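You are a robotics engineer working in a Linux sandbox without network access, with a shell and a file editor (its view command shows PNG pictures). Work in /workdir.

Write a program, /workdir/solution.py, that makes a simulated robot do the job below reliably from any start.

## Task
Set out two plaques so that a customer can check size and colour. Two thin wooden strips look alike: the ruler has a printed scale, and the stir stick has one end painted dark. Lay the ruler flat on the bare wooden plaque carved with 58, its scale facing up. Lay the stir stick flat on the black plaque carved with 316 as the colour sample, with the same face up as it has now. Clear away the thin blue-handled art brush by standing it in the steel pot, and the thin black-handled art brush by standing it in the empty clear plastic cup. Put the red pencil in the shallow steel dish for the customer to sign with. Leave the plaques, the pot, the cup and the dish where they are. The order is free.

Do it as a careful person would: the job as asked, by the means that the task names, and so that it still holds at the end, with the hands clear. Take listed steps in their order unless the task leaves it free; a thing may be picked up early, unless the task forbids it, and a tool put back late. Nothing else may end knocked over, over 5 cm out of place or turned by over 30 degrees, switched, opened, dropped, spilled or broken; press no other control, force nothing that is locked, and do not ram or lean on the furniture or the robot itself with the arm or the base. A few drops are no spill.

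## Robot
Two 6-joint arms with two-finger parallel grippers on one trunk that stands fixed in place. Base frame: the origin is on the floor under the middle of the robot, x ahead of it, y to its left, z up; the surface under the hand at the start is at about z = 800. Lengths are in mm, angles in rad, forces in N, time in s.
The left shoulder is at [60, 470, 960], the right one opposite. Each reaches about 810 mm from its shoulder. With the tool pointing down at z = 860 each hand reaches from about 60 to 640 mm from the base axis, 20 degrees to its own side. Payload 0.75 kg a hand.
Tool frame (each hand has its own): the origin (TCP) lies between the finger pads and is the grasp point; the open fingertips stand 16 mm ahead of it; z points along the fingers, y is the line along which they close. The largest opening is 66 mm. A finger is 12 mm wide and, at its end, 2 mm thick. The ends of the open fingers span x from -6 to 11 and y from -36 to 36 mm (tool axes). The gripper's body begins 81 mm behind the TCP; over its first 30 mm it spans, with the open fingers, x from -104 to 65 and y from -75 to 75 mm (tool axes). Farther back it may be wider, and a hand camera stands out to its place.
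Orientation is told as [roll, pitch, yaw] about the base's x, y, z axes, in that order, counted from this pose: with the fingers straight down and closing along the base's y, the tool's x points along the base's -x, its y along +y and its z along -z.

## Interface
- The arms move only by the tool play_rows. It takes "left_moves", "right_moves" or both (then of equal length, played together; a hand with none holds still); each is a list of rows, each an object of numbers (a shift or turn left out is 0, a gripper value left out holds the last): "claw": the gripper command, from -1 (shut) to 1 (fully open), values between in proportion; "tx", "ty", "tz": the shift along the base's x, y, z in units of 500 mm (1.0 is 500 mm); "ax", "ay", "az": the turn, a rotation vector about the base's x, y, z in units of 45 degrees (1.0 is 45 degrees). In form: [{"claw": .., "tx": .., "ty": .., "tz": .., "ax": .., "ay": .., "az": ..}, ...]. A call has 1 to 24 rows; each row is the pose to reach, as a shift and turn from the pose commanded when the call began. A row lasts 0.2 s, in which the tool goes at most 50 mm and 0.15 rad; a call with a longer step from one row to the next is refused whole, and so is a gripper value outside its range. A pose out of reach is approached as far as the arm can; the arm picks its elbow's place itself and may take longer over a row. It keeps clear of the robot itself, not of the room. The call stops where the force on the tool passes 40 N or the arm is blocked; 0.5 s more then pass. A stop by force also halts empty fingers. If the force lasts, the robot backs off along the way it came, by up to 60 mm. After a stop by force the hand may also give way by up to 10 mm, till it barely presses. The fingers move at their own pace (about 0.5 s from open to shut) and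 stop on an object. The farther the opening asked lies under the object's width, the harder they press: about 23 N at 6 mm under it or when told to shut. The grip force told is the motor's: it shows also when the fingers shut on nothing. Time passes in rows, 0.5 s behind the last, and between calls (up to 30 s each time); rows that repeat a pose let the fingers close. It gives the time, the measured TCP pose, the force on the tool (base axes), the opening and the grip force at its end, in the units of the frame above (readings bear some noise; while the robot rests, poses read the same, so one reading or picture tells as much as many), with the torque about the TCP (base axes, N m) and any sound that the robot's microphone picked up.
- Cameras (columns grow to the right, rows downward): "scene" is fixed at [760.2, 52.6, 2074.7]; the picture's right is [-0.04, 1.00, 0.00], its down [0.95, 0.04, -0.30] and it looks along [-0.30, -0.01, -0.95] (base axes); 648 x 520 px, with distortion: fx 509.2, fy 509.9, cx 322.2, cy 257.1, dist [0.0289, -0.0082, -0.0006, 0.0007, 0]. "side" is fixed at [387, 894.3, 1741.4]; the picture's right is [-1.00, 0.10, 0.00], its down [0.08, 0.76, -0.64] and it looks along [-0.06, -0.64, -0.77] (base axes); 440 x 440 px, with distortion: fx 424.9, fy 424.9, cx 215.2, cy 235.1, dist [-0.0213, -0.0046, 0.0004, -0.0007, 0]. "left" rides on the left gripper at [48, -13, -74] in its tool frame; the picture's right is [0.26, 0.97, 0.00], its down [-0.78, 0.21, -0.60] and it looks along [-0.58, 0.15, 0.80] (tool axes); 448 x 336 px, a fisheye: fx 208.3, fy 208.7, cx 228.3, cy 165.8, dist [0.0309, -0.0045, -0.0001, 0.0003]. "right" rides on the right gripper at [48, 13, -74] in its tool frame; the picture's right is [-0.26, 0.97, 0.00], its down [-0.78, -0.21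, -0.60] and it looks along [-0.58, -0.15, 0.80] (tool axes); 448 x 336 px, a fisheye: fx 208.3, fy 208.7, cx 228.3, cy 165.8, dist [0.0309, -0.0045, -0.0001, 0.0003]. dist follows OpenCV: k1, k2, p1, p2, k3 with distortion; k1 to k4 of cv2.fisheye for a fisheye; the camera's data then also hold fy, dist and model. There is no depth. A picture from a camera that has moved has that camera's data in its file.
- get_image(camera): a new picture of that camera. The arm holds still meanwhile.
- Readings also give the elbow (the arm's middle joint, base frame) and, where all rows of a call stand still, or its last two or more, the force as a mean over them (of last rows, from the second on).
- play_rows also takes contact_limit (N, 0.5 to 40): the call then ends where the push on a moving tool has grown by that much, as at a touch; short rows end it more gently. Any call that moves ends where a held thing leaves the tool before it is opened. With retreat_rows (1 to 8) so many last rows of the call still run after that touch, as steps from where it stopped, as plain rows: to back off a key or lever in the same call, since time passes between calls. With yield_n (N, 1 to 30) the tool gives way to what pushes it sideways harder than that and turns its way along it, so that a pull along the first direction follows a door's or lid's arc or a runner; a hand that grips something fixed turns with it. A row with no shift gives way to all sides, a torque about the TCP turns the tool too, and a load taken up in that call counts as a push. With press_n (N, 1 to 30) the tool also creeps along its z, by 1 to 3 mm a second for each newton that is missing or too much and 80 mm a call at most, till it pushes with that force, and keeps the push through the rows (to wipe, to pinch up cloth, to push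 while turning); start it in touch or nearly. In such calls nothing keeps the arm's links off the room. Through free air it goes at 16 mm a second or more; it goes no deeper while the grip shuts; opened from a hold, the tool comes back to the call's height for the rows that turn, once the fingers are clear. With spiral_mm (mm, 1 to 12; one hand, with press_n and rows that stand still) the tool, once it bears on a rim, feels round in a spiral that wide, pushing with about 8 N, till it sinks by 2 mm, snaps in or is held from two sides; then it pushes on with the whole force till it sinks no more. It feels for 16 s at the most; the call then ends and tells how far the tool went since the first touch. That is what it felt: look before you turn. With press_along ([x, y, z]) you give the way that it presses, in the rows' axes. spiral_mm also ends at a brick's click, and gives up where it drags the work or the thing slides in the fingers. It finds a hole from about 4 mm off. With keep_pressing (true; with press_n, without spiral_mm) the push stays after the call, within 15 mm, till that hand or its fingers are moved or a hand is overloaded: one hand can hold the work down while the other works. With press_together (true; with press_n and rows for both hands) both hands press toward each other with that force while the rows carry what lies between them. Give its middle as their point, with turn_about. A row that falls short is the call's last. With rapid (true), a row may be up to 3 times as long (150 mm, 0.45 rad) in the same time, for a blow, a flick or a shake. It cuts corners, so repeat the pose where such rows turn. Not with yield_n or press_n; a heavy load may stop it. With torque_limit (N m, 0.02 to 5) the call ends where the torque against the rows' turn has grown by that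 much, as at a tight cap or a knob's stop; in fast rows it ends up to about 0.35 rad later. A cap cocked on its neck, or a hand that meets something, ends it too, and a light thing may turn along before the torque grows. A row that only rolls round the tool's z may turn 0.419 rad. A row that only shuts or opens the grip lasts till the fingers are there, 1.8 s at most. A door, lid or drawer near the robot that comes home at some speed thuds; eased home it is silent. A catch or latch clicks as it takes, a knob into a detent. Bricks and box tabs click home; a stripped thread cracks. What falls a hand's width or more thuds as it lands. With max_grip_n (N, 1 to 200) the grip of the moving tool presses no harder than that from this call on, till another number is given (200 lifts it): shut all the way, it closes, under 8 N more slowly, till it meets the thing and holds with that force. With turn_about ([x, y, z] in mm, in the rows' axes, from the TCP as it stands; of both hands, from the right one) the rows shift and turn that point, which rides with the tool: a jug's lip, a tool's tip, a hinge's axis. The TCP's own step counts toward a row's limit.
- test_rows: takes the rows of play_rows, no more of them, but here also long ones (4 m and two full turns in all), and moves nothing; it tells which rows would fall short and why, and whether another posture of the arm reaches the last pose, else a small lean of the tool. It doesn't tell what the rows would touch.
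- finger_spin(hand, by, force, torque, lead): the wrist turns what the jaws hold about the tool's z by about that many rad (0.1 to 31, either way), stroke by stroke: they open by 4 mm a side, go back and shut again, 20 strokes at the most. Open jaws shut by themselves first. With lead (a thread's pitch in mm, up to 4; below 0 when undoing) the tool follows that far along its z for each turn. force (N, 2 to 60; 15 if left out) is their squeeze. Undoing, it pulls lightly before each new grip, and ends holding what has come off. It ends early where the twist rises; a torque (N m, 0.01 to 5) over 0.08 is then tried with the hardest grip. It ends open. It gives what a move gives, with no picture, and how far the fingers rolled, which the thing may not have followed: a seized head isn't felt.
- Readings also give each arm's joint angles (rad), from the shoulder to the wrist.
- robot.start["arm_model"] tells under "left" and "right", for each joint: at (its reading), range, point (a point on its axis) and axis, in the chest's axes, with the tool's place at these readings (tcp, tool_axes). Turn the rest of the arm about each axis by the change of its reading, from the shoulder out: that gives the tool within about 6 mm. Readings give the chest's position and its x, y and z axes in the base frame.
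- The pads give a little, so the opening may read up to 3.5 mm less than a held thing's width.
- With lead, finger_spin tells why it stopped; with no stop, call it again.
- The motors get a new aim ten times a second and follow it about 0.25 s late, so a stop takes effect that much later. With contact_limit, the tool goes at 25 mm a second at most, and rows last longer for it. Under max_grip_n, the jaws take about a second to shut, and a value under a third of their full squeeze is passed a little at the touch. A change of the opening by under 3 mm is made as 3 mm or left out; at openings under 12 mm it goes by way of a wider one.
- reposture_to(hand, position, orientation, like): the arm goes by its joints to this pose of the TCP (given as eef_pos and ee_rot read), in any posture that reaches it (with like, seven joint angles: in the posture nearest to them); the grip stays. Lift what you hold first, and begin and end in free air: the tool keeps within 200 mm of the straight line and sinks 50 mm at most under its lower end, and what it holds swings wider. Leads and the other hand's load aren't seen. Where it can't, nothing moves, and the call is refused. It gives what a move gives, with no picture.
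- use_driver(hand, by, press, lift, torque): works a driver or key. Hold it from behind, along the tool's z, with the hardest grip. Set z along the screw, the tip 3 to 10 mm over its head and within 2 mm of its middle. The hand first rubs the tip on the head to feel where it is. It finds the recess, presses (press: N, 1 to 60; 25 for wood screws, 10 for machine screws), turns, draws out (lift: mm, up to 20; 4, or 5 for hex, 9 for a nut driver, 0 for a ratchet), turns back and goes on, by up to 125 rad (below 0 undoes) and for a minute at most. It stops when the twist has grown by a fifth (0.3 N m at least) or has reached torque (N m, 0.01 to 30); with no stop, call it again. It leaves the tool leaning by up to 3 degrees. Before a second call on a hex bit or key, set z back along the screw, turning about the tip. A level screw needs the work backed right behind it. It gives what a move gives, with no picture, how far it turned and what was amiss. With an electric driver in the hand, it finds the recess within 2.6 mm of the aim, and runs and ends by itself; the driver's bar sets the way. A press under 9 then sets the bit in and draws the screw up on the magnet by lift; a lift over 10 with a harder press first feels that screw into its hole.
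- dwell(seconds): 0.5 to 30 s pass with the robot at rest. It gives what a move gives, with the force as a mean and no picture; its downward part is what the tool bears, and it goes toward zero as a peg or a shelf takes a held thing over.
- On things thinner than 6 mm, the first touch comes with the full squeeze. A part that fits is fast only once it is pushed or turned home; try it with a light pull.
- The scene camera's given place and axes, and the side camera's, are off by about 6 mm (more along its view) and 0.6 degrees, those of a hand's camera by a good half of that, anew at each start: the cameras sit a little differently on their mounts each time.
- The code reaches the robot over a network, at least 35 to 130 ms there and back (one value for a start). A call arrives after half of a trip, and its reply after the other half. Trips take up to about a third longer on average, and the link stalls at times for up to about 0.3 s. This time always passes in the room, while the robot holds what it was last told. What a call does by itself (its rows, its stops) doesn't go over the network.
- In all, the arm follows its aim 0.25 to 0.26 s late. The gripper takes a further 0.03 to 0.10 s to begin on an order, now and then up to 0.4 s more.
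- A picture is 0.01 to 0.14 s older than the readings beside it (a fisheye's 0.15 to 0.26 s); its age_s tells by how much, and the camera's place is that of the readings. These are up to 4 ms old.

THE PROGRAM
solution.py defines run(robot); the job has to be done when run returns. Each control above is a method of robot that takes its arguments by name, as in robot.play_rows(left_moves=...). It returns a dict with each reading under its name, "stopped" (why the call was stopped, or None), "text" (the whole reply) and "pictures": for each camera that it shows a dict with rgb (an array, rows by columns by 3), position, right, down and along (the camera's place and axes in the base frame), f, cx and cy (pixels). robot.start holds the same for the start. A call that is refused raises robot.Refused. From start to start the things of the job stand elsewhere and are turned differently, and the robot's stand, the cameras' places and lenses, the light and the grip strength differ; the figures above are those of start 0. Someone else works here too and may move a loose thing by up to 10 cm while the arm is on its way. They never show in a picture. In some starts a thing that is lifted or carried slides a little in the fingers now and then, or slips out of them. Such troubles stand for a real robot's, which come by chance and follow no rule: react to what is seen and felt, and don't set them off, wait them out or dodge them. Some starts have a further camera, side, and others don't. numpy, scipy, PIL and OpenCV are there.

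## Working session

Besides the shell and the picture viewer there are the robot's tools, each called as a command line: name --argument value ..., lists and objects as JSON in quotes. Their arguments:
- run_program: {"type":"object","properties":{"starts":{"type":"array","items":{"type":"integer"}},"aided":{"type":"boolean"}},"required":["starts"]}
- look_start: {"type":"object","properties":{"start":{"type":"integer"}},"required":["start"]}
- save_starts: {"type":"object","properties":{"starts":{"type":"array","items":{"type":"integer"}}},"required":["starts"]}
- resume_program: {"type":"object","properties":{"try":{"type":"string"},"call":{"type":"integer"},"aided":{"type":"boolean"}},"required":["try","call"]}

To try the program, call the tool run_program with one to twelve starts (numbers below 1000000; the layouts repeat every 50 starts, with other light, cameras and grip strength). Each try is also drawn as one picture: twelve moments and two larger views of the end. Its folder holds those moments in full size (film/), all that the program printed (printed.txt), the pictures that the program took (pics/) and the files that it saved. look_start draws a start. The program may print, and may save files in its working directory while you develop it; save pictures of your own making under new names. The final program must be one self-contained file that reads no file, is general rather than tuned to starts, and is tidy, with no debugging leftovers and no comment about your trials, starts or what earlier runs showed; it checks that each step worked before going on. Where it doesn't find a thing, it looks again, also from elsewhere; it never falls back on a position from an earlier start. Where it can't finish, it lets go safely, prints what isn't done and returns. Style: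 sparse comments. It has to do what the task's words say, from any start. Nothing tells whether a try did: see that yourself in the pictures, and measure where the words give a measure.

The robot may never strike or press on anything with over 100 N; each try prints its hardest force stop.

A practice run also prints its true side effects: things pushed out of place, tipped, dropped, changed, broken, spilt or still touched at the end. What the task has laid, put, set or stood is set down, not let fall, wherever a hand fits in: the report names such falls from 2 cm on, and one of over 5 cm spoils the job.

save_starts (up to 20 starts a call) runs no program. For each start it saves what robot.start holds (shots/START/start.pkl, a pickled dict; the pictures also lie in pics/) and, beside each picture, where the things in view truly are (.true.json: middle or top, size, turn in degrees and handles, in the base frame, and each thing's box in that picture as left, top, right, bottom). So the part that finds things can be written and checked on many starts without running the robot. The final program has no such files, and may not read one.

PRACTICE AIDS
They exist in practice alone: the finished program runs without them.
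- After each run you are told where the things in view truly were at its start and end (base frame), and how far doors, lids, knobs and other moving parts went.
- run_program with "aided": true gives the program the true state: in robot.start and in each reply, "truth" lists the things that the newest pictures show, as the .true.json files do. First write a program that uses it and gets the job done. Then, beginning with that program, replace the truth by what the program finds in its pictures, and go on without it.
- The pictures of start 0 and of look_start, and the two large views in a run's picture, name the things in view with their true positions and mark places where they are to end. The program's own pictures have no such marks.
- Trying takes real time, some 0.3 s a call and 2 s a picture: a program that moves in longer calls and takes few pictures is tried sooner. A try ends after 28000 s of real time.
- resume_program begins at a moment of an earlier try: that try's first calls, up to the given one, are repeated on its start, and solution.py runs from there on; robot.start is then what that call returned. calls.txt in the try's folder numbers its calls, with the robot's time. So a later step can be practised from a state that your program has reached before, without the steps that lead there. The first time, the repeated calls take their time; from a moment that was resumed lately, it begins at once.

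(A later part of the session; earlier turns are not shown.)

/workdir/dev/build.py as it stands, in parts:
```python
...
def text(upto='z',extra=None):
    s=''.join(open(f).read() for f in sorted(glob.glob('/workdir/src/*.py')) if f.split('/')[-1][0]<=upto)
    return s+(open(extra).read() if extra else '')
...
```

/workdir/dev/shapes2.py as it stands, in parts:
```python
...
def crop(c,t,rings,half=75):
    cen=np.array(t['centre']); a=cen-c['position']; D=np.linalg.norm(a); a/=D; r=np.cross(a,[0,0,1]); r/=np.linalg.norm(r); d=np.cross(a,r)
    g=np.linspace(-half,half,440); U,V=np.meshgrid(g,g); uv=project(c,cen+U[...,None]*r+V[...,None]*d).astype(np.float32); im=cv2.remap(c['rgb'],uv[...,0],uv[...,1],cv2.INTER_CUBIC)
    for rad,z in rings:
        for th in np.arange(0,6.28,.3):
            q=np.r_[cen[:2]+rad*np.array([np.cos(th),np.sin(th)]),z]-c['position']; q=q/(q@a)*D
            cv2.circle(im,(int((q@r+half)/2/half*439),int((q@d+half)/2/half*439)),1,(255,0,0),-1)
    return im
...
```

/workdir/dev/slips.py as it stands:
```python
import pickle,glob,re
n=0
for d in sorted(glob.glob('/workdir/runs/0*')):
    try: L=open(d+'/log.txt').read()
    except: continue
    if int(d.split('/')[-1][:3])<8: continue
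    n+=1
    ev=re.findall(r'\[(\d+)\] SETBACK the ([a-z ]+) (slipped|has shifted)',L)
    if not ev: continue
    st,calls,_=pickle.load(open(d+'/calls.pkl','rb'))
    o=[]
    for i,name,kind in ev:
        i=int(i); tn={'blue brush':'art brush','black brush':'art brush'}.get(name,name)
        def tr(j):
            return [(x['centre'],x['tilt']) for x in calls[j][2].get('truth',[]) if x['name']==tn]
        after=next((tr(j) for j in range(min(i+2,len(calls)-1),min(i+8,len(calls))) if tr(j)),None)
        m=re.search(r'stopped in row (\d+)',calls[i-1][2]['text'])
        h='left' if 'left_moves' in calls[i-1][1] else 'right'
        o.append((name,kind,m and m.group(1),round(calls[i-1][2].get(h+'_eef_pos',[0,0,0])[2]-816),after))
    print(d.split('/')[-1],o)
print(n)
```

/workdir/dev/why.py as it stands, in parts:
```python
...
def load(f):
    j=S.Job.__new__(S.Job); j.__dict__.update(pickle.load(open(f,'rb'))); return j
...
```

View /workdir/view/s5034.png

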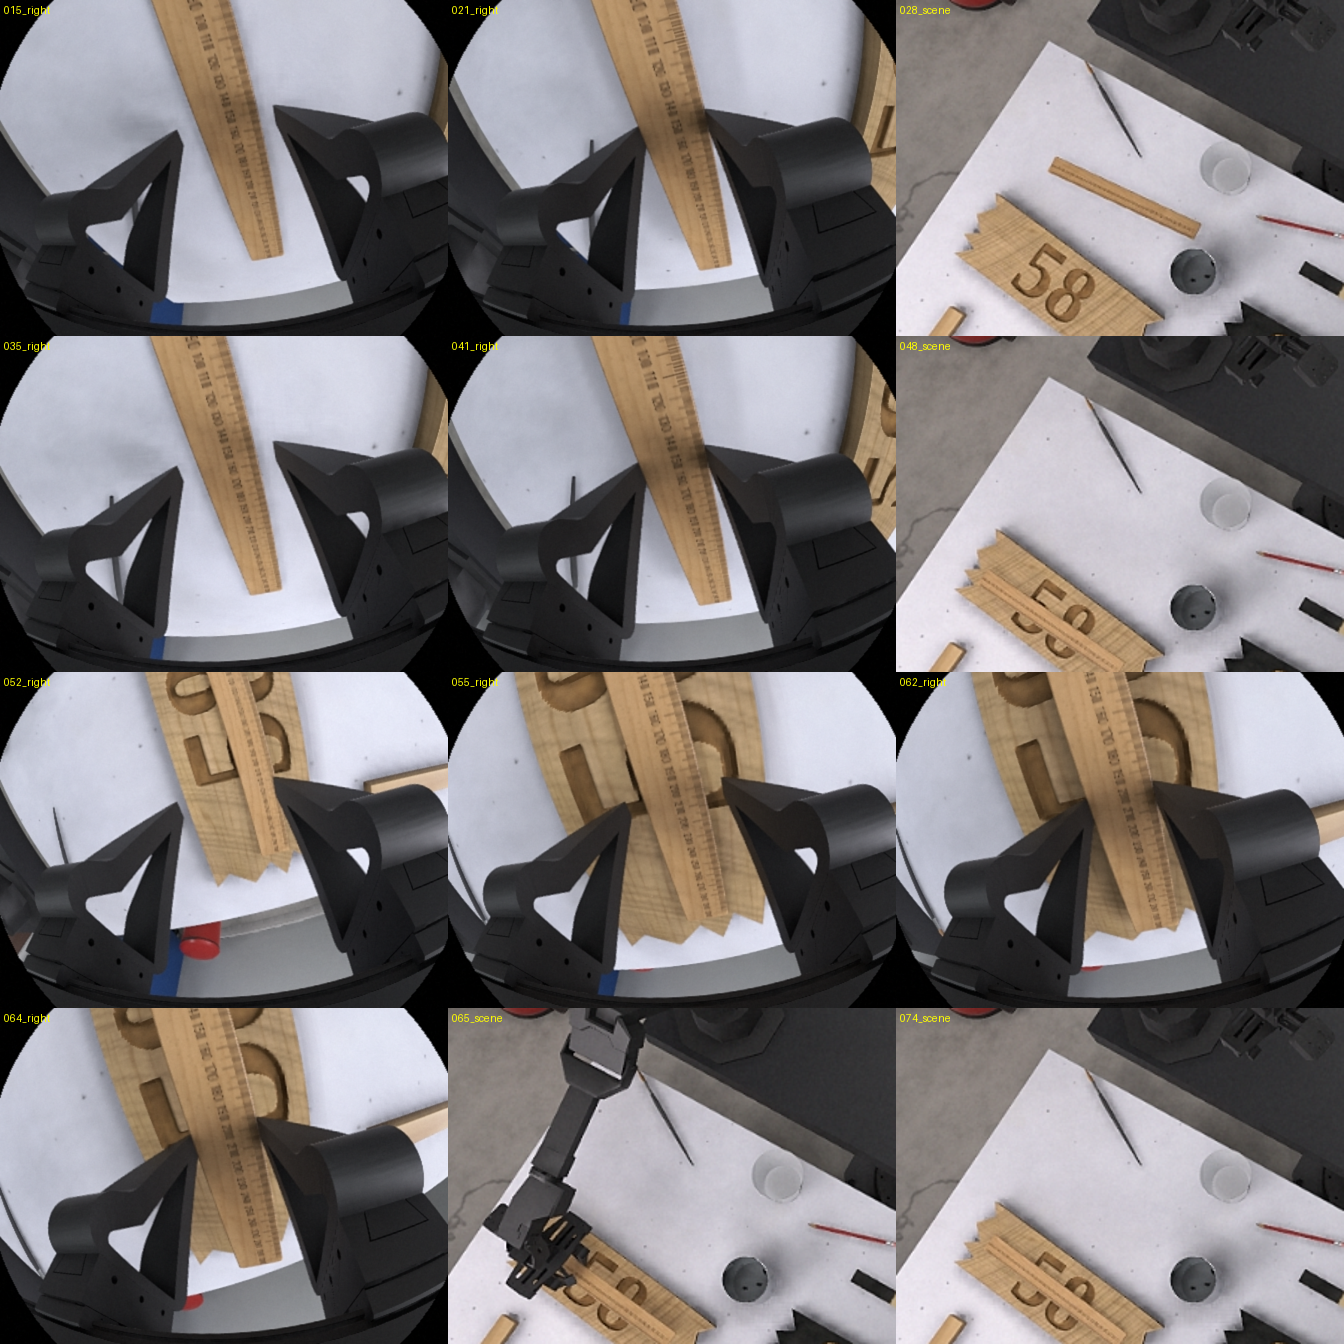

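```bash
cd /workdir/dev; export OMP_NUM_THREADS=1; python slips.py | cut -c1-330; cd ..; grep -c . runs/058_start5027/calls.txt; ls runs/058_start5027/pics/*.png | xargs -n1 basename | sed 's/.png//' | tr '\n' ' '; cat dev/resume.py
```

```text
008_start10 [('ruler', 'slipped', '9', 57, [([526.0, -414.0, 821.0], 0)])]
009_start10 [('stir stick', 'slipped', '3', 23, [([573.0, 165.0, 821.0], 0)])]
009_start17 [('stir stick', 'slipped', '6', 57, [([544.0, 164.0, 821.0], 0)])]
010_start17 [('stir stick', 'slipped', '7', 29, [([439.0, 202.0, 802.0], 0)])]
011_start19 [('blue brush', 'has shifted', None, -816, [([114.0, -181.0, 1078.0], 8), ([324.0, -446.0, 805.0], 0)])]
011_start24 [('pencil', 'has shifted', None, -816, [([114.0, 208.0, 1079.0], 31)]), ('pencil', 'has shifted', None, -816, [([111.0, 211.0, 1081.0], 32)])]
012_start34 [('stir stick', 'slipped', '3', 43, [([554.0, 119.0, 821.0], 0)])]
012_start35 [('stir stick', 'slipped', '7', 31, [([431.0, 117.0, 802.0], 0)])]
012_start39 [('ruler', 'slipped', '6', 71, [([492.0, -490.0, 801.0], 0)]), ('ruler', 'slipped', '4', 58, [([485.0, -493.0, 801.0], 0)])]
014_start50 [('ruler', 'slipped', '2', 47, [([677.0, -345.0, 821.0], 0)]), ('stir stick', 'slipped', '18', 369, [([429.0, 218.0, 806.0], 11)])]
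014_start52 [('ruler', 'slipped', '9', 54, [([593.0, -392.0, 821.0], 0)]), ('ruler', 'slipped', '11', 207, [([568.0, -172.0, 801.0], 0)]), ('ruler', 'slipped', '13', 60, [([591.0, -252.0, 822.0], 1)])]
014_start56 [('pencil', 'has shifted', None, -816, [([118.0, 198.0, 1084.0], 30)])]
015_start51 [('ruler', 'slipped', '6', 62, [([478.0, -362.0, 801.0], 0)])]
015_start59 [('black brush', 'has shifted', None, -816, [([504.0, -26.0, 899.0], 56), ([351.0, -355.0, 814.0], 21)])]
015_start60 [('blue brush', 'has shifted', None, -816, [([337.0, 253.0, 815.0], 5), ([373.0, -335.0, 805.0], 0)])]
016_start59 [('blue brush', 'has shifted', None, -816, [([386.0, 300.0, 1077.0], 7), ([348.0, -350.0, 805.0], 0)])]
017_start69 [('ruler', 'slipped', '12', 121, [([610.0, -346.0, 821.0], 0)])]
017_start70 [('stir stick', 'has shifted', None, -816, [([433.0, 139.0, 1066.0], 3)]), ('blue brush', 'has shifted', None, -816, [([340.0, 40.0, 1078.0], 38), ([300.0, -395.0, 805.0], 0)])]
019_start69 [('ruler', 'slipped', '5', 61, [([547.0, -337.0, 820.0], 0)])]
019_start75 [('ruler', 'slipped', '8', 58, [([579.0, -360.0, 821.0], 0)])]
020_start83 [('blue brush', 'has shifted', None, -816, [([296.0, 91.0, 1078.0], 18), ([334.0, -490.0, 805.0], 0)])]
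021_start101 [('ruler', 'has shifted', None, -816, [([619.0, -368.0, 821.0], 0)]), ('ruler', 'slipped', '5', 77, [([619.0, -368.0, 821.0], 0)]), ('ruler', 'has shifted', None, -816, [([518.0, -371.0, 1077.0], 9)]), ('black brush', 'has shifted', None, -816, [([445.0, -103.0, 899.0], 55), ([281.0, -323.0, 1078.0], 11)]), ('black 
021_start86 [('stir stick', 'slipped', '8', 35, [([457.0, 103.0, 802.0], 0)])]
021_start87 [('stir stick', 'slipped', '8', 34, [([459.0, 165.0, 802.0], 0)])]
022_start116 [('ruler', 'slipped', '5', 57, [([423.0, -376.0, 801.0], 0)])]
022_start119 [('ruler', 'slipped', '4', 58, [([520.0, -408.0, 801.0], 0)])]
022_start126 [('stir stick', 'slipped', '8', 36, [([485.0, 130.0, 802.0], 0)])]
023_start128 [('ruler', 'slipped', '7', 64, [([621.0, -340.0, 801.0], 180)])]
023_start131 [('ruler', 'slipped', '7', 37, [([424.0, -420.0, 801.0], 0)])]
026_start169 [('stir stick', 'slipped', '12', 232, [([419.0, 224.0, 802.0], 0)])]
027_start150 [('stir stick', 'slipped', '5', 115, [([427.0, 200.0, 802.0], 0)])]
031_start165 [('pencil', 'has shifted', None, -816, [([315.0, 56.0, 1080.0], 21)]), ('pencil', 'has shifted', None, -816, [([311.0, 55.0, 1076.0], 21)])]
031_start166 [('ruler', 'slipped', '5', 56, [([428.0, -375.0, 801.0], 180)]), ('ruler', 'slipped', '20', 65, [([374.0, -426.0, 814.0], 175)])]
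031_start171 [('ruler', 'slipped', '5', 59, [([477.0, -354.0, 801.0], 0)]), ('ruler', 'slipped', '7', 57, [([573.0, -419.0, 821.0], 0)]), ('stir stick', 'slipped', '2', 23, [([553.0, 129.0, 821.0], 0)])]
034_start184 [('ruler', 'slipped', '13', 123, [([552.0, -373.0, 817.0], 11)])]
034_start185 [('ruler', 'slipped', '7', 36, [([419.0, -368.0, 801.0], 0)])]
043_start275 [('pencil', 'has shifted', None, -816, None)]
044_start293 [('black brush', 'has shifted', None, -816, None), ('black brush', 'has shifted', None, -816, None), ('black brush', 'has shifted', None, -816, None)]
044_start320 [('stir stick', 'slipped', '5', 62, None), ('stir stick', 'slipped', '5', 64, None)]
044_start325 [('ruler', 'slipped', '6', 39, None), ('ruler', 'slipped', '7', 59, None)]
044_start343 [('black brush', 'has shifted', None, -816, None)]
045_start1 [('pencil', 'has shifted', None, -816, [([303.0, 144.0, 834.0], 33)]), ('blue brush', 'has shifted', None, -816, [([271.0, 306.0, 1066.0], 33), ([285.0, -327.0, 805.0], 0)])]
045_start12 [('black brush', 'has shifted', None, -816, [([453.0, -111.0, 899.0], 57), ([320.0, -438.0, 837.0], 17)])]
045_start9 [('pencil', 'has shifted', None, -816, [([321.0, 96.0, 838.0], 32)])]
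046_start2002 [('ruler', 'slipped', '5', 61, None)]
046_start2010 [('ruler', 'slipped', '7', 36, None)]
046_start2018 [('stir stick', 'slipped', '6', 64, None)]
052_start4003 [('stir stick', 'slipped', '11', 219, [([371.0, 251.0, 802.0], 0)])]
052_start4007 [('stir stick', 'slipped', '2', 55, [([365.0, 357.0, 802.0], 180)])]
052_start4008 [('stir stick', 'slipped', '7', 34, [([379.0, 238.0, 802.0], 180)]), ('stir stick', 'slipped', '7', 36, [([378.0, 242.0, 802.0], 180)])]
052_start4010 [('stir stick', 'slipped', '7', 33, [([375.0, 240.0, 802.0], 180)])]
052_start4011 [('stir stick', 'slipped', '7', 34, [([467.0, 361.0, 802.0], 180)]), ('stir stick', 'slipped', '11', 66, [([560.0, 233.0, 821.0], 180)])]
053_start4016 [('stir stick', 'slipped', '5', 200, [([372.0, 288.0, 802.0], 0)])]
251
222
000_left 000_right 000_scene 000_side 004_scene 008_right 010_right 014_right 020_scene 024_right 027_right 033_right 041_scene 044_right 048_right 051_right 058_right 063_scene 067_left 069_left 074_left 081_left 084_left 085_scene 096_scene 098_left 102_left 109_left 113_left 115_left 116_scene 118_left 119_scene 126_scene 128_left 132_left 139_left 144_left 146_left 147_scene 149_left 150_scene 158_scene 160_right 163_right 170_right 173_right 176_right 177_scene 180_right 181_scene 187_scene 190_right 194_right 204_scene 206_right 210_scene 213_right 216_right 225_scene 228_right 234_scene 237_right 243_scene 246_right 250_right 256_scene 

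# ======== development tracing
import pickle, time, traceback
np.set_printoptions(linewidth=250, suppress=True, precision=1)
_LOG, _CALLS, _STATE = [], [], {}
_TN = {'pot': 'brush pot', 'cup': 'mixing cup', 'dish': 'steel parts dish', 'blue brush': 'art brush', 'black brush': 'art brush'}
def _log(*a): _LOG.append(f"[{len(_CALLS)}] " + ' '.join(map(str, a)))
class _Proxy:
    def __init__(s, r): s._r = r; s.start = r.start; s.Refused = r.Refused
    def __getattr__(s, n):
        def f(**k):
            r = getattr(s._r, n)(**k); _CALLS.append((n, k, r)); _STATE['r'] = r
            if n == 'play_rows':
                _STATE['move'] = r
                for l in r['text'].split('\n'):
                    if 'reach' in l or not l.startswith(('clock', 'left', 'right', 'chest', 'truth', 'taken', 'stops so far')) and l.strip(): _log('TEXT', l[:300])
                if 'press_n' in k:
                    h = 'left' if 'left_moves' in k else 'right'; _log(' press', r[h + '_eef_pos'], r[h + '_force'], r[h + '_opening'], r['clock'])
            return r
        return f
def _truth(t):
    T = [x for x in _STATE.get('r', {}).get('truth', []) if x['name'] == _TN.get(t.name, t.name)]
    return min(T, key=lambda x: norm(np.array(x['centre']) - t.pose.p), default=None)
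def _wrap(cls, name, after=None, before=None):
    old = getattr(cls, name)
    def new(s, *a, **k):
        if before: before(s, *a, **k)
        r = old(s, *a, **k)
        if after: after(s, r, *a, **k)
        return r
    setattr(cls, name, new)
def _b_look(w, cam, v, *a, **k): _STATE['tool'] = {h: w.tool(h) for h in SIDE}
def _a_look(w, r, cam, v, *a, **k):
    o = ''
    for h in SIDE:
        if h == cam:
            d = _STATE['tool'][h].twist_to(w.tool(h)); o += f" d{h[0]} {d[:3]}{np.degrees(d[3:])}"
        t = w.held[h]
        if t and h == cam:
            g = w.x[w.at[h, 'grip']]; o += f" grip {g[:3]}{np.degrees(g[3:])}"; x = _truth(t)
            if x: o += f" est-true {t.pose.place([0, 0, t.height / 2]) - x['centre']} tilt {np.degrees(np.arcsin(t.pose.R[2, 0])):.0f}/{x['tilt']} yaw {np.degrees(np.arctan2(t.pose.R[1, 0], t.pose.R[0, 0])):.0f}/{x['yaw']}"
    _log('look', cam, ' '.join(f"{(n if isinstance(n, str) else 'e').replace(' ', '')[:7]}:{x.found:.0f}/{x.expected:.0f}" for n, x in sorted(r.items(), key=lambda i: i[0] if isinstance(i[0], str) else i[0][0] + 'e') if x.expected and n[1] != 'sides'), o)
    if 'search' in _STATE and r:
        s, (off, firm) = _STATE['search']; im = cv2.resize(v.rgb.astype(np.uint8), None, fx=2, fy=2, interpolation=cv2.INTER_CUBIC)
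        for u, a in zip(s.pixels, firm * (np.abs(off) < 1.6 * s.noise)): cv2.circle(im, tuple(((u + .5) * 2 - .5).round().astype(int).tolist()), 1, (0, 255, 0) if a > .3 else (255, 0, 0), -1)
        _STATE.setdefault('ims', {})[len(_CALLS)] = cv2.imencode('.jpg', im[..., ::-1])[1]
_wrap(World, 'look', _a_look, _b_look)
_wrap(World, 'align', lambda w, r, h, v: _log('ALIGN', h, h in w.aligned, w.x[w.at[h, 'mount']][:3]))
_wrap(EdgeSearch, 'nearest_edges', lambda s, r, *a: _STATE.update(search=(s, r)))
def _a_follow(a, r, poses, *x, **k):
    d = poses[-1].twist_to(a.tool); m = _STATE['move']
    _log(' move', a.hand[0], 'P' if k.get('push') else '', poses[-1].p.round(), 'err', d[:3], np.degrees(d[3:]), 'F', m[a.hand + '_force'], 'o', a.opening, 't', m['clock'])
_wrap(Arm, 'follow', _a_follow)
_wrap(Arm, 'touch', lambda a, r, p: _log(' touched', p.twist_to(a.tool)[:3]))
_wrap(Arm, 'set_opening', lambda a, r, o, *x, **k: _log(' jaws', o, '->', a.opening, _STATE['move'][a.hand + '_grip_force'], a.tool.p, _STATE['move']['text'][-90:].replace('\n', ' ') if 'ound' in _STATE['move']['text'] else ''))
def _show(p):
    g = p.grasp
    return f"{p.thing.name}>{p.target.name} {p.hand} cost {p.cost:.0f} spot {g.place(FINGERTIP)[0]:.0f} pitch {np.degrees(np.arcsin(g.R[0, 2])):.0f} lean {g.R[1, 2]:.2f} flip {int(g.R[0, 0] > 0)} goal {p.goal and p.goal.p} {p.means}"
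_wrap(Job, 'pick', before=lambda j, p, *a: _log('PICK', _show(p)))
_wrap(Job, 'deliver', before=lambda j, p: _log('DELIVER', _show(p)))
_wrap(Job, 'drag', before=lambda j, p: _log('DRAG', _show(p), p.entry))
_wrap(Slab, 'shows_print', lambda t, r, *a: _log('PRINT', r))
_wrap(TopView, 'long_things', lambda t, r, *a: r and _log('FOUND', {k: np.round(v, 2).tolist() for k, v in r.items()}))
_wrap(TopView, 'vessel', lambda t, r, v, *a: _log('FOUND', v.name, np.round(r, 2).tolist()))
_wrap(View, 'changes', lambda v, r, e, p: p.shape[1] < 100 and _STATE.setdefault('shares', []).append(f"{r.mean(-1).max():.2f}"))
_wrap(World, 'seat', lambda w, r, t, p: _log('SEAT', t.name, r.p[2].round(1), np.degrees(turn_of(r.R))))
def _a_survey(j, r, *a, **k):
    o = []
    for t in j.things.values():
        x = t.pose and _truth(t)
        if x: o.append(f"{t.name[:7]}{'*' * t.settled} {(t.pose.p[:2] - x['centre'][:2]).round()}")
        elif not t.pose: o.append(t.name + ' LOST')
    _log('SURVEY', ' '.join(o), 'shares', *_STATE.pop('shares', []))
_wrap(Job, 'survey', _a_survey)
_init = Setback.__init__
def _sb(s, *a): _init(s, *a); _log('SETBACK', *a)
Setback.__init__ = _sb
_run = run
def run(robot):
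    t0 = time.process_time()
    try:
        _run(_Proxy(robot))
    except Exception:
        _log(traceback.format_exc()); print(traceback.format_exc())
    finally:
        _log('cpu', time.process_time() - t0)
        open('log.txt', 'w').write('\n'.join(_LOG) + '\n')
        pickle.dump((robot.start, _CALLS, _STATE.get('ims')), open('calls.pkl', 'wb'))
_run2 = run
def run(robot):
    pics = dict(robot.start.get('pictures') or {})
    for h in SIDE:
        if h not in pics: pics[h] = robot.get_image(camera=h)['pictures'][h]
    class Q:
        Refused = robot.Refused
        start = {**robot.start, **robot.dwell(seconds=0.5), 'pictures': pics}
        def __getattr__(s, n): return getattr(robot, n)
    job_targets = dict(TARGETS)
    for k in list(TARGETS):
        if k != 'stir stick': del TARGETS[k]
    _run2(Q())
```

```bash
cd /workdir; cat src/d_world.py
```

```text
# ---------------------------------------------------------------- what is known, refined by every picture

def spread(shift_mm, turn_degrees):
    return np.r_[np.broadcast_to(shift_mm, 3), np.radians(np.broadcast_to(turn_degrees, 3))]


@dataclasses.dataclass
class Match:
    """How much of an outline was found in a picture, and how much of it should have been in view."""

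    found: float = 0.0
    expected: float = 0.0

    @property
    def share(self):
        return self.found / max(self.expected, 1e-9)

    def confirms(self, share, least):
        return self.expected >= least and self.share >= share

    def refutes(self, share, least):
        return self.expected >= least and self.share < share


class World:
    """A Kalman filter over the things' poses, the cameras' mounts and the errors of the arms' readings."""

    ARM = np.r_[np.radians([1.3, 0.4, 0.4, 4.0, 2.4, 2.8]), 7, 7, 3]
    DRIFT = spread(1.6, 0.35)
    IN_HAND = spread([2.0, 0.25, 1.0], [2.5, 1.2, 0.4])
    CREEP = spread([1.5, 0.05, 0.5], [0.5, 0.7, 0.1])
    SLIDE = spread([9, 0.05, 1.5], [1, 10, 0.1])
    FOUND = np.array([5.0, 5.0, 0.03])
    UNSTEADY = np.array([0.3, 0.3, 0.001])

    def __init__(self, mounts):
        self.things = make_things()
        self.mounts = mounts
        self.readings, self.openings, self.grips = {}, {}, {}
        self.held = dict.fromkeys(SIDE)
        self.aligned = set()
        sigmas = {"scene": spread([5, 5, 10], 0.5), "fringe": [0.25]}
        for hand in SIDE:
            sigmas.update({(hand, "arm"): self.ARM, (hand, "drift"): self.DRIFT,
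                           (hand, "mount"): spread(3.2, 0.2), (hand, "grip"): self.IN_HAND})
        sigmas.update(dict.fromkeys(self.things, self.FOUND))
        ends = np.cumsum([len(sigma) for sigma in sigmas.values()])
        self.at = {key: slice(end - len(sigma), end) for (key, sigma), end in zip(sigmas.items(), ends)}
        self.x = np.zeros(ends[-1])
        self.P = np.diag(np.concatenate(list(sigmas.values())) ** 2)
        self.rng = np.random.default_rng(0)
        # The joints' offsets mostly cancel at the fingertips where the tool points down.
        for hand, place in itertools.product(SIDE, ([350, 400, 900], [450, 150, 900])):
            rows = self.error_rows(hand, joints_for(hand, Pose(np.multiply(place, [1, -SIDE[hand], 1]), DOWN)))
            self.measure(rows[:3], np.zeros(3), 5.0)

    def measure(self, rows, surprise, noise):
        gain = self.P @ rows.T @ np.linalg.inv(rows @ self.P @ rows.T + noise ** 2 * np.eye(len(rows)))
        self.x = self.x + gain @ surprise
        self.P = self.P - gain @ rows @ self.P

    def reset(self, key, value, sigma):
        part = self.at[key]
        self.x[part] = value
        self.P[part, :] = self.P[:, part] = 0
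        self.P[part, part] = np.diag(np.square(sigma))

    def loosen(self, key, sigma):
        self.P[self.at[key], self.at[key]] += np.diag(np.square(sigma))

    def state(self):
        return self.x.copy(), self.P.copy()

    def restore(self, state):
        self.x, self.P = state[0].copy(), state[1].copy()
        self.refresh()

    def put(self, thing, place, seat=FLAT):
        """Starts to follow a thing at (x, y, yaw)."""
        self.reset(thing.name, place, self.FOUND)
        thing.seat, thing.settled = seat, False
        thing.pose = Pose([*place[:2], 0], rot_z(place[2])) @ seat

    def seat(self, thing, place):
        """How a fallen thing comes to rest at (x, y, yaw): with its middle as low as what lies under it allows."""
        end, side = thing.length / 2 - 5, max(thing.width / 2 - 5, 0)
        x, y = combinations(np.linspace(-end, end, 61), (-side, side))
        flat = Pose([*place[:2], TABLE], rot_z(place[2]))
        eye, heights = flat.p + 1e5 * UP, np.zeros(len(x))
        for under in self.known():
            # A rod bears it only by passing under its middle line.
            points = flat.place(vectors(x, 0 if isinstance(under, Rod) else y, 0))
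            beside = isinstance(under, Vessel) and norm(points - under.pose.p).min() > under.foot - 5
            if under is not thing and not isinstance(under, Border) and not beside:
                heights = np.maximum(heights, norm(points - eye) - under.crossing(eye, unit(points - eye)))
        bounds = [(0, None), (None, None), (None, None) if side else (0, 0)]
        z, along, across = optimize.linprog([1, 0, 0], -vectors(1, x, y), -heights, bounds=bounds).x
        return Pose((TABLE + z) * UP, rot_y(-np.arctan(along)) @ rot_x(np.arctan(across)))

    def take(self, hand, thing):
        """The jaws centre what they grip, and turn it into line."""
        grip = self.tool(hand).inverse() @ thing.pose
        R = rot_z(-np.arctan(grip.R[1, 0] / grip.R[0, 0])) @ grip.R
        self.held[hand], self.grips[hand] = thing, Pose([grip.p[0], -R[1, 2] * thing.height / 2, grip.p[2]], R)
        self.reset((hand, "grip"), 0, self.IN_HAND)

    def grip(self, hand):
        """The held thing's pose in the tool frame."""
        slide = self.x[self.at[hand, "grip"]]
        return Pose(slide[:3], rot(slide[3:])) @ self.grips[hand]

    def swing(self, hand):
        """How far the held thing has turned between the fingers since it was taken."""
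        return abs(self.x[self.at[hand, "grip"]][4])

    def error_rows(self, hand, joints):
        """How the true tool lies off the read one, as a twist that is linear in the state."""
        tools = tool_at(hand, joints + 1e-5 * np.eye(7, 6))
        turns = np.column_stack([tools[6].twist_to(tools[joint]) for joint in range(6)]) * 1e5
        rows = np.zeros((6, len(self.x)))
        rows[:, self.at[hand, "arm"]] = np.hstack([turns, np.eye(6, 3)])
        rows[:, self.at[hand, "drift"]] = np.eye(6)
        return rows

    def joints(self, hand):
        return joints_for(hand, self.readings[hand])

    def tool(self, hand):
        return self.readings[hand].twisted(self.error_rows(hand, self.joints(hand)) @ self.x)

    def reading_for(self, hand, tool):
        """The joint angles that are read when the tool truly has this pose."""
        joints = joints_for(hand, tool)
        for _ in range(3):
            joints = joints_for(hand, tool.twisted(-self.error_rows(hand, joints) @ self.x))
        return joints

    def footing(self, hand):
        """How far the arm's foot stands from where its readings put it."""
        return self.x[self.at[hand, "arm"]][6:]

    def known(self):
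        return [thing for thing in self.things.values() if thing.pose]

    def lying(self):
        return [thing for thing in self.known() if not thing.settled and thing not in self.held.values()]

    def refresh(self):
        for thing in self.lying():
            x, y, yaw = self.x[self.at[thing.name]]
            thing.pose = Pose([x, y, 0], rot_z(yaw)) @ thing.seat
        for hand, thing in self.held.items():
            if thing:
                thing.pose = self.tool(hand) @ self.grip(hand)

    def moved(self, hand, reading):
        """Part of a reading's error changes with the posture, so what was learnt of it fades along the way."""
        if hand in self.readings:
            twist = self.readings[hand].twist_to(reading)
            keep = np.exp(-norm(twist[:3]) / 500 - norm(twist[3:]) / 2.5)
            part = self.at[hand, "drift"]
            self.x[part] *= keep
            self.P[part, :] *= keep
            self.P[:, part] *= keep
            self.loosen((hand, "drift"), self.DRIFT * np.sqrt(1 - keep ** 2))
        self.readings[hand] = reading
        self.refresh()

    def arm(self, hand):
        return arm_balls(hand, joints_for(hand, self.tool(hand)), self.openings[hand])

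    def true_view(self, camera, view):
        if camera in SIDE:
            return view.at(self.tool(camera) @ self.mounts[camera].twisted(self.x[self.at[camera, "mount"]]))
        return view.at(view.pose.twisted(self.x[self.at[camera]]))

    def sight(self, camera, view):
        """A test that tells which points the camera sees past the arms."""
        arms = [self.arm(hand) for hand in SIDE if hand != camera]
        covered = finger_mask(view, self.tool(camera), self.openings[camera]) if camera in SIDE else None

        def sees(points):
            pixels, offsets = view.project(points), points - view.pose.p
            seen = view.shows(pixels)
            if covered is not None:
                column, row = np.where(seen[:, None], pixels, 0).astype(int).T
                seen &= ~covered[row, column]
            for middles, radii in arms:
                seen &= first_hit(view.pose.p, unit(offsets), middles, radii + 4) > norm(offsets) + 15
            return seen
        return sees

    def standing_out(self, view, thing, edges):
        """The edge points that nothing hides and that stand out from what lies behind them."""
        offsets = edges.point + 3 * edges.out - view.pose.p
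        rays = unit(offsets)
        met = np.min([np.where(rays[:, 2] < -0.15, np.inf, 1e6)] + [
            neighbour.crossing(view.pose.p, rays) for neighbour in self.known() if neighbour is not thing], 0)
        plain = np.isinf(met) | (edges.kind == Edges.MARK) | isinstance(thing, Vessel)
        if thing in self.held.values() or thing.seat.p[2] > TABLE + 1:
            edges.kind[~plain] = Edges.ANY
            plain[:] = True
        return edges[plain & (met > norm(offsets) - 3)]

    def expected(self, camera, view, things):
        """The edge points that the picture should show, and whose they are."""
        sees, parts, owners = self.sight(camera, view), [], []
        for thing in things:
            if not thing.settled and not (thing in self.held.values() and thing is not self.held.get(camera)):
                edges = thing.edges(view)
                parts.append(self.standing_out(view, thing, edges[sees(edges.point)]))
                owners += [thing.name] * len(parts[-1].point)
        if camera in self.aligned and not self.held[camera] and self.openings[camera] > 15:
            tool, tips = self.tool(camera), finger_edges(self.openings[camera])
            parts.append(Edges(tool.place(tips.point), tips.along @ tool.R.T, tips.out @ tool.R.T, tips.mix))
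            owners += ["fingers"] * len(tips.point)
        return (Edges.join(parts), np.array(owners)) if owners else (None, None)

    def edge_search(self, camera, view, things):
        """For every expected edge point its pixel, its normal and how it shifts along that with the state."""
        edges, owners = self.expected(camera, view, things)
        if edges is None:
            return None
        pixels = view.project(edges.point)
        slopes = np.stack([view.project(edges.point + 0.1 * axis) - pixels for axis in np.eye(3)], -1) * 10
        along = np.einsum("nij,nj->ni", slopes, edges.along)
        normal = unit(along[:, ::-1] * [1, -1])
        normal *= np.sign(dots(np.einsum("nij,nj->ni", slopes, edges.out), normal))[:, None]
        pull = np.einsum("ni,nij->nj", normal, slopes)

        def twist_rows(centre, axes=np.eye(3)):
            return np.hstack([pull @ axes, np.cross(edges.point - centre, pull) @ axes])

        J = np.zeros((len(pixels), len(self.x)))
        J[:, self.at["fringe"]] = ((edges.kind <= Edges.END) & (owners != "fingers"))[:, None]
        for thing in self.lying():
            J[:, self.at[thing.name]] = twist_rows(thing.pose.p)[:, [0, 1, 5]] * (owners == thing.name)[:, None]
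        if camera in SIDE:
            tool, held = self.tool(camera), owners == getattr(self.held[camera], "name", "")
            fixed = ~held & (owners != "fingers")
            J -= (twist_rows(tool.p) * fixed[:, None]) @ self.error_rows(camera, self.joints(camera))
            J[:, self.at[camera, "grip"]] = twist_rows(tool.p, tool.R) * held[:, None]
            J[:, self.at[camera, "mount"]] = -twist_rows(view.pose.p, tool.R)
        else:
            J[:, self.at[camera]] = -twist_rows(view.pose.p)
        pixels = pixels + normal * (J[:, self.at["fringe"]] @ self.x[self.at["fringe"]])[:, None]
        return EdgeSearch(view, edges, owners, pixels, normal, along, J, norm(pull))

    def align(self, hand, view):
        """Fits the camera's mount to the fingertips alone; it stays in doubt until their whole outline is found."""
        doubt = self.P.copy()
        self.aligned.add(hand)
        if not self.fit(hand, view, [])["fingers"].confirms(0.9, 10):
            self.aligned.remove(hand)
            self.P = doubt

    def look(self, camera, view):
        """Learns from a picture. A held thing counts as having slid only if that fits the picture clearly better."""
        thing = self.held.get(camera)
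        if not thing:
            if camera in SIDE and camera not in self.aligned:
                self.align(camera, view)
            return self.fit(camera, view, self.known())
        before, outcomes = self.state(), []
        for sigma in (self.CREEP, self.SLIDE):
            self.restore(before)
            self.loosen((camera, "grip"), sigma)
            outcomes.append((self.fit(camera, view, self.known()), self.state()))
        steady, slid = (seen[thing.name] for seen, _ in outcomes)
        seen, state = outcomes[int(slid.confirms(max(0.85, steady.share + 0.08), 6))]
        self.restore(state)
        return seen

    def look_at(self, hand, view, thing):
        """Like look, with an eye on one thing. Where its sides fit and its ends don't, a wider search may do better."""
        before, outcomes = self.state(), []
        for doubt in (2, 10):
            self.restore(before)
            self.loosen(thing.name, [doubt, doubt, 0.005])
            seen = self.look(hand, view)
            outcomes.append((seen[thing.name, "ends"].found, seen, self.state()))
            if not (seen[thing.name].confirms(0.7, 8) and seen[thing.name, "ends"].refutes(0.65, 5)):
                break
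        _, seen, state = outcomes[-1 if outcomes[-1][0] > outcomes[0][0] + 1 else 0]
        self.restore(state)
        return seen

    def fit(self, camera, view, things):
        """Fits the state to a picture. Gives, for each thing in view, how much of its outline was there."""
        self.reset("fringe", 0, [0.25])
        for thing in self.lying():
            self.loosen(thing.name, self.UNSTEADY)
        before, doubt, P = self.x.copy(), self.P, self.P
        inverse = np.linalg.inv(self.P)
        for step, reach in enumerate((None, None, 5, 3, 2, 2)):
            search = self.edge_search(camera, self.true_view(camera, view), things)
            if search is None:
                self.x = before
                self.refresh()
                return collections.defaultdict(Match)
            if reach is None:
                self.x = self.x + search.best_shift(doubt / 9 ** step, self.rng)
            else:
                offset, firm = search.nearest_edges(reach)
                change = np.zeros_like(self.x)
                for _ in range(5):
                    agree = firm / (1 + ((offset - search.J @ change) / (search.noise * reach / 2)) ** 2) ** 2
                    weight = agree * search.weight / search.noise ** 2
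                    P = np.linalg.inv(inverse + search.J.T @ (weight[:, None] * search.J))
                    change = P @ (search.J.T @ (weight * offset) + inverse @ (before - self.x))
                self.x = self.x + change
            self.refresh()
        self.P = (P + P.T) / 2
        there = firm * (np.abs(offset - search.J @ change) < np.where(search.across, 2.5, 1.6) * search.noise)
        parts = {}
        for name in set(search.owners):
            parts[name] = search.owners == name
            parts[name, "ends"], parts[name, "sides"] = parts[name] & search.across, parts[name] & ~search.across
        return collections.defaultdict(Match, {key: Match(there[part] @ search.weight[part], search.weight[part].sum())
                                               for key, part in parts.items()})


class EdgeSearch:
    """Looks for the picture's edges across the expected ones."""

    def __init__(self, view, edges, owners, pixels, normal, along, J, scale):
        self.view, self.edges, self.owners = view, edges, owners
        self.pixels, self.normal, self.along, self.J = pixels, normal, along, J
        self.across = (edges.kind == Edges.END) | (edges.kind == Edges.MARK)
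        self.weight = np.where(self.across, 1, np.clip(1.3 * norm(along), 0.02, 1))
        self.noise = np.hypot(np.where(edges.kind >= Edges.FAINT, 0.9, 0.6), 0.25 * scale)

    def strengths(self, reach):
        """Edge strength every half pixel across the outline; 1 is just clear of the picture's grain."""
        offsets = np.arange(-reach - 2, reach + 2.1, 0.5)
        sideways = self.along * np.minimum(2, 2 / np.maximum(norm(self.along)[:, None], 1e-6))
        pixels = self.pixels[:, None] + offsets[:, None] * self.normal[:, None]
        colours = sum(self.view.colours(pixels + k * sideways[:, None]) for k in (-1, -0.5, 0, 0.5, 1)) / 5
        slopes = 2 * ndimage.gaussian_filter1d(colours, 1.6, order=1, axis=1)
        slope, kind = dots(slopes, self.edges.mix[:, None]), self.edges.kind[:, None]
        return offsets, np.select(
            [kind == Edges.SIDE, kind == Edges.END, kind == Edges.MARK, kind == Edges.FAINT],
            [slope / 2.5, slope / 4, np.maximum(slope / 4, norm(slopes) / 16), np.abs(slope) / 0.8], norm(slopes) / 5)

    def best_shift(self, doubt, rng):
        """A random search along the most doubtful ways of the state, for when the outlines may be far off."""
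        root, shares = np.linalg.cholesky(doubt), self.weight / self.weight.sum()
        _, sizes, ways = np.linalg.svd(np.sqrt(shares)[:, None] * self.J @ root, full_matrices=False)
        if sizes[0] < 0.8:
            return 0
        modes = root @ ways[:min(9, (sizes > 0.25).sum())].T
        effect = self.J @ modes
        blur = max(1.0, sizes[0] / 2.5)
        offsets, strength = self.strengths(int(min(45, 4 * sizes[0] + 4)))
        strength = np.clip(strength / 2.5 - 0.2, 0, 1)
        mean, scatter, rows = np.zeros(modes.shape[1]), np.eye(modes.shape[1]), np.arange(len(effect))
        for width in np.geomspace(blur, 0.7, 8):
            wide = ndimage.gaussian_filter1d(ndimage.maximum_filter1d(strength, int(width) * 2 + 1), 1.5 * width)
            tries = mean + rng.standard_normal((1500, len(mean))) @ np.linalg.cholesky(scatter).T
            index = np.clip(((tries @ effect.T - offsets[0]) * 2 + 0.5).astype(int), 0, len(offsets) - 1)
            score = wide[rows, index] @ self.weight - 0.5 * dots(tries, tries)
            best = tries[np.argsort(-score)[:80]]
            mean, scatter = best.mean(0), 1.2 * np.atleast_2d(np.cov(best.T)) + 1e-6 * np.eye(len(mean))
        return modes @ mean

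    def nearest_edges(self, reach):
        offsets, strength = self.strengths(reach)
        left, middle, right = strength[:, 2:-4], strength[:, 3:-3], strength[:, 4:-2]
        peak = (middle >= left) & (middle > right) & (middle > 1)
        pick = (peak * np.sqrt(np.abs(middle)) * np.exp(-0.5 * (offsets[3:-3] / reach) ** 2)).argmax(1)
        a, b, c = (values[np.arange(len(pick)), pick] for values in (left, middle, right))
        fine = np.clip((a - c) / np.minimum(2 * (a - 2 * b + c), -1e-6), -0.5, 0.5)
        return offsets[3:-3][pick] + fine / 2, peak.any(1).astype(float)
```

```bash
cd /workdir; python - <<'E'
from PIL import Image, ImageDraw
import json
r='runs/058_start5027/pics/'
names=['033_right','041_scene','058_right','063_scene','187_scene','194_right','204_scene','206_right','216_right','225_scene','228_right','237_right','246_right','250_right','256_scene']
W=Image.new('RGB',(448*3,336*5))
for k,n in enumerate(names):
    i=Image.open(r+n+'.png').convert('RGB')
    if 'scene' in n: i=i.crop((20,60,420,360)).resize((448,336))
    ImageDraw.Draw(i).text((4,4),n,fill='yellow'); W.paste(i,((k%3)*448,(k//3)*336))
    if 'right' in n: print(n,[round(x) for x in json.load(open(r+n+'.json'))['position']])
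W.save('view/s5027.png')
E
cat runs/058_start5027/calls.txt | awk '{printf "%s:%s:%s ", $1,$2,substr($4,1,1)}' | cut -d' ' -f1-55,155-222
```

```text
033_right [431, -213, 928]
058_right [553, -321, 944]
194_right [628, -270, 920]
206_right [591, -357, 1006]
216_right [631, -252, 927]
228_right [627, -319, 1015]
237_right [626, -300, 1015]
246_right [627, -318, 1009]
250_right [639, -314, 920]
1:3.1:p 2:6.2:p 3:6.3:g 4:14.8:p 5:15.6:p 6:15.7:g 7:17.4:p 8:17.6:g 9:19.7:p 10:20.9:p 11:21.1:g 12:22.6:p 13:25.2:p 14:30.7:p 15:31.6:p 16:31.7:g 17:38.3:p 18:39.1:p 19:39.3:g 20:41.4:p 21:42.7:p 22:42.8:g 23:44.1:p 24:45.6:p 25:47.0:p 26:49.0:p 27:49.2:g 28:51.9:p 29:54.9:p 30:60.6:p 31:61.4:p 32:61.5:g 33:67.0:p 34:67.1:g 35:69.3:p 36:70.6:p 37:71.6:p 38:71.7:g 39:72.9:p 40:73.0:g 41:74.6:p 42:76.1:p 43:77.5:p 44:78.9:p 45:81.2:p 46:81.3:g 47:83.3:p 48:86.4:p 49:90.5:p 50:90.7:g 51:97.3:p 52:98.1:p 53:98.2:g 54:99.9:p 55:100.0:g 155:249.8:p 156:251.2:p 157:253.3:p 158:256.2:p 159:256.3:g 160:262.7:p 161:263.5:p 162:263.6:g 163:265.8:p 164:267.0:p 165:268.2:p 166:268.4:g 167:270.5:p 168:271.9:p 169:273.4:p 170:274.8:p 171:277.8:p 172:283.4:p 173:285.6:p 174:285.7:g 175:290.6:p 176:290.8:g 177:293.2:p 178:296.3:p 179:300.4:p 180:300.6:g 181:307.2:p 182:308.0:p 183:308.3:g 184:310.4:p 185:311.7:p 186:311.8:g 187:313.2:p 188:314.6:p 189:316.0:p 190:317.7:p 191:320.9:p 192:326.6:p 193:328.8:p 194:328.9:g 195:336.6:p 196:337.4:p 197:337.5:g 198:340.1:p 199:343.1:p 200:348.6:p 201:349.5:p 202:349.6:g 203:356.2:p 204:357.1:p 205:357.2:g 206:359.4:p 207:362.5:p 208:368.0:p 209:368.8:p 210:369.0:g 211:375.8:p 212:376.6:p 213:376.7:g 214:378.9:p 215:380.1:p 216:381.4:p 217:381.5:g 218:382.9:p 219:385.5:p 220:391.0:p 221:391.9:p 222:392.0:g
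```

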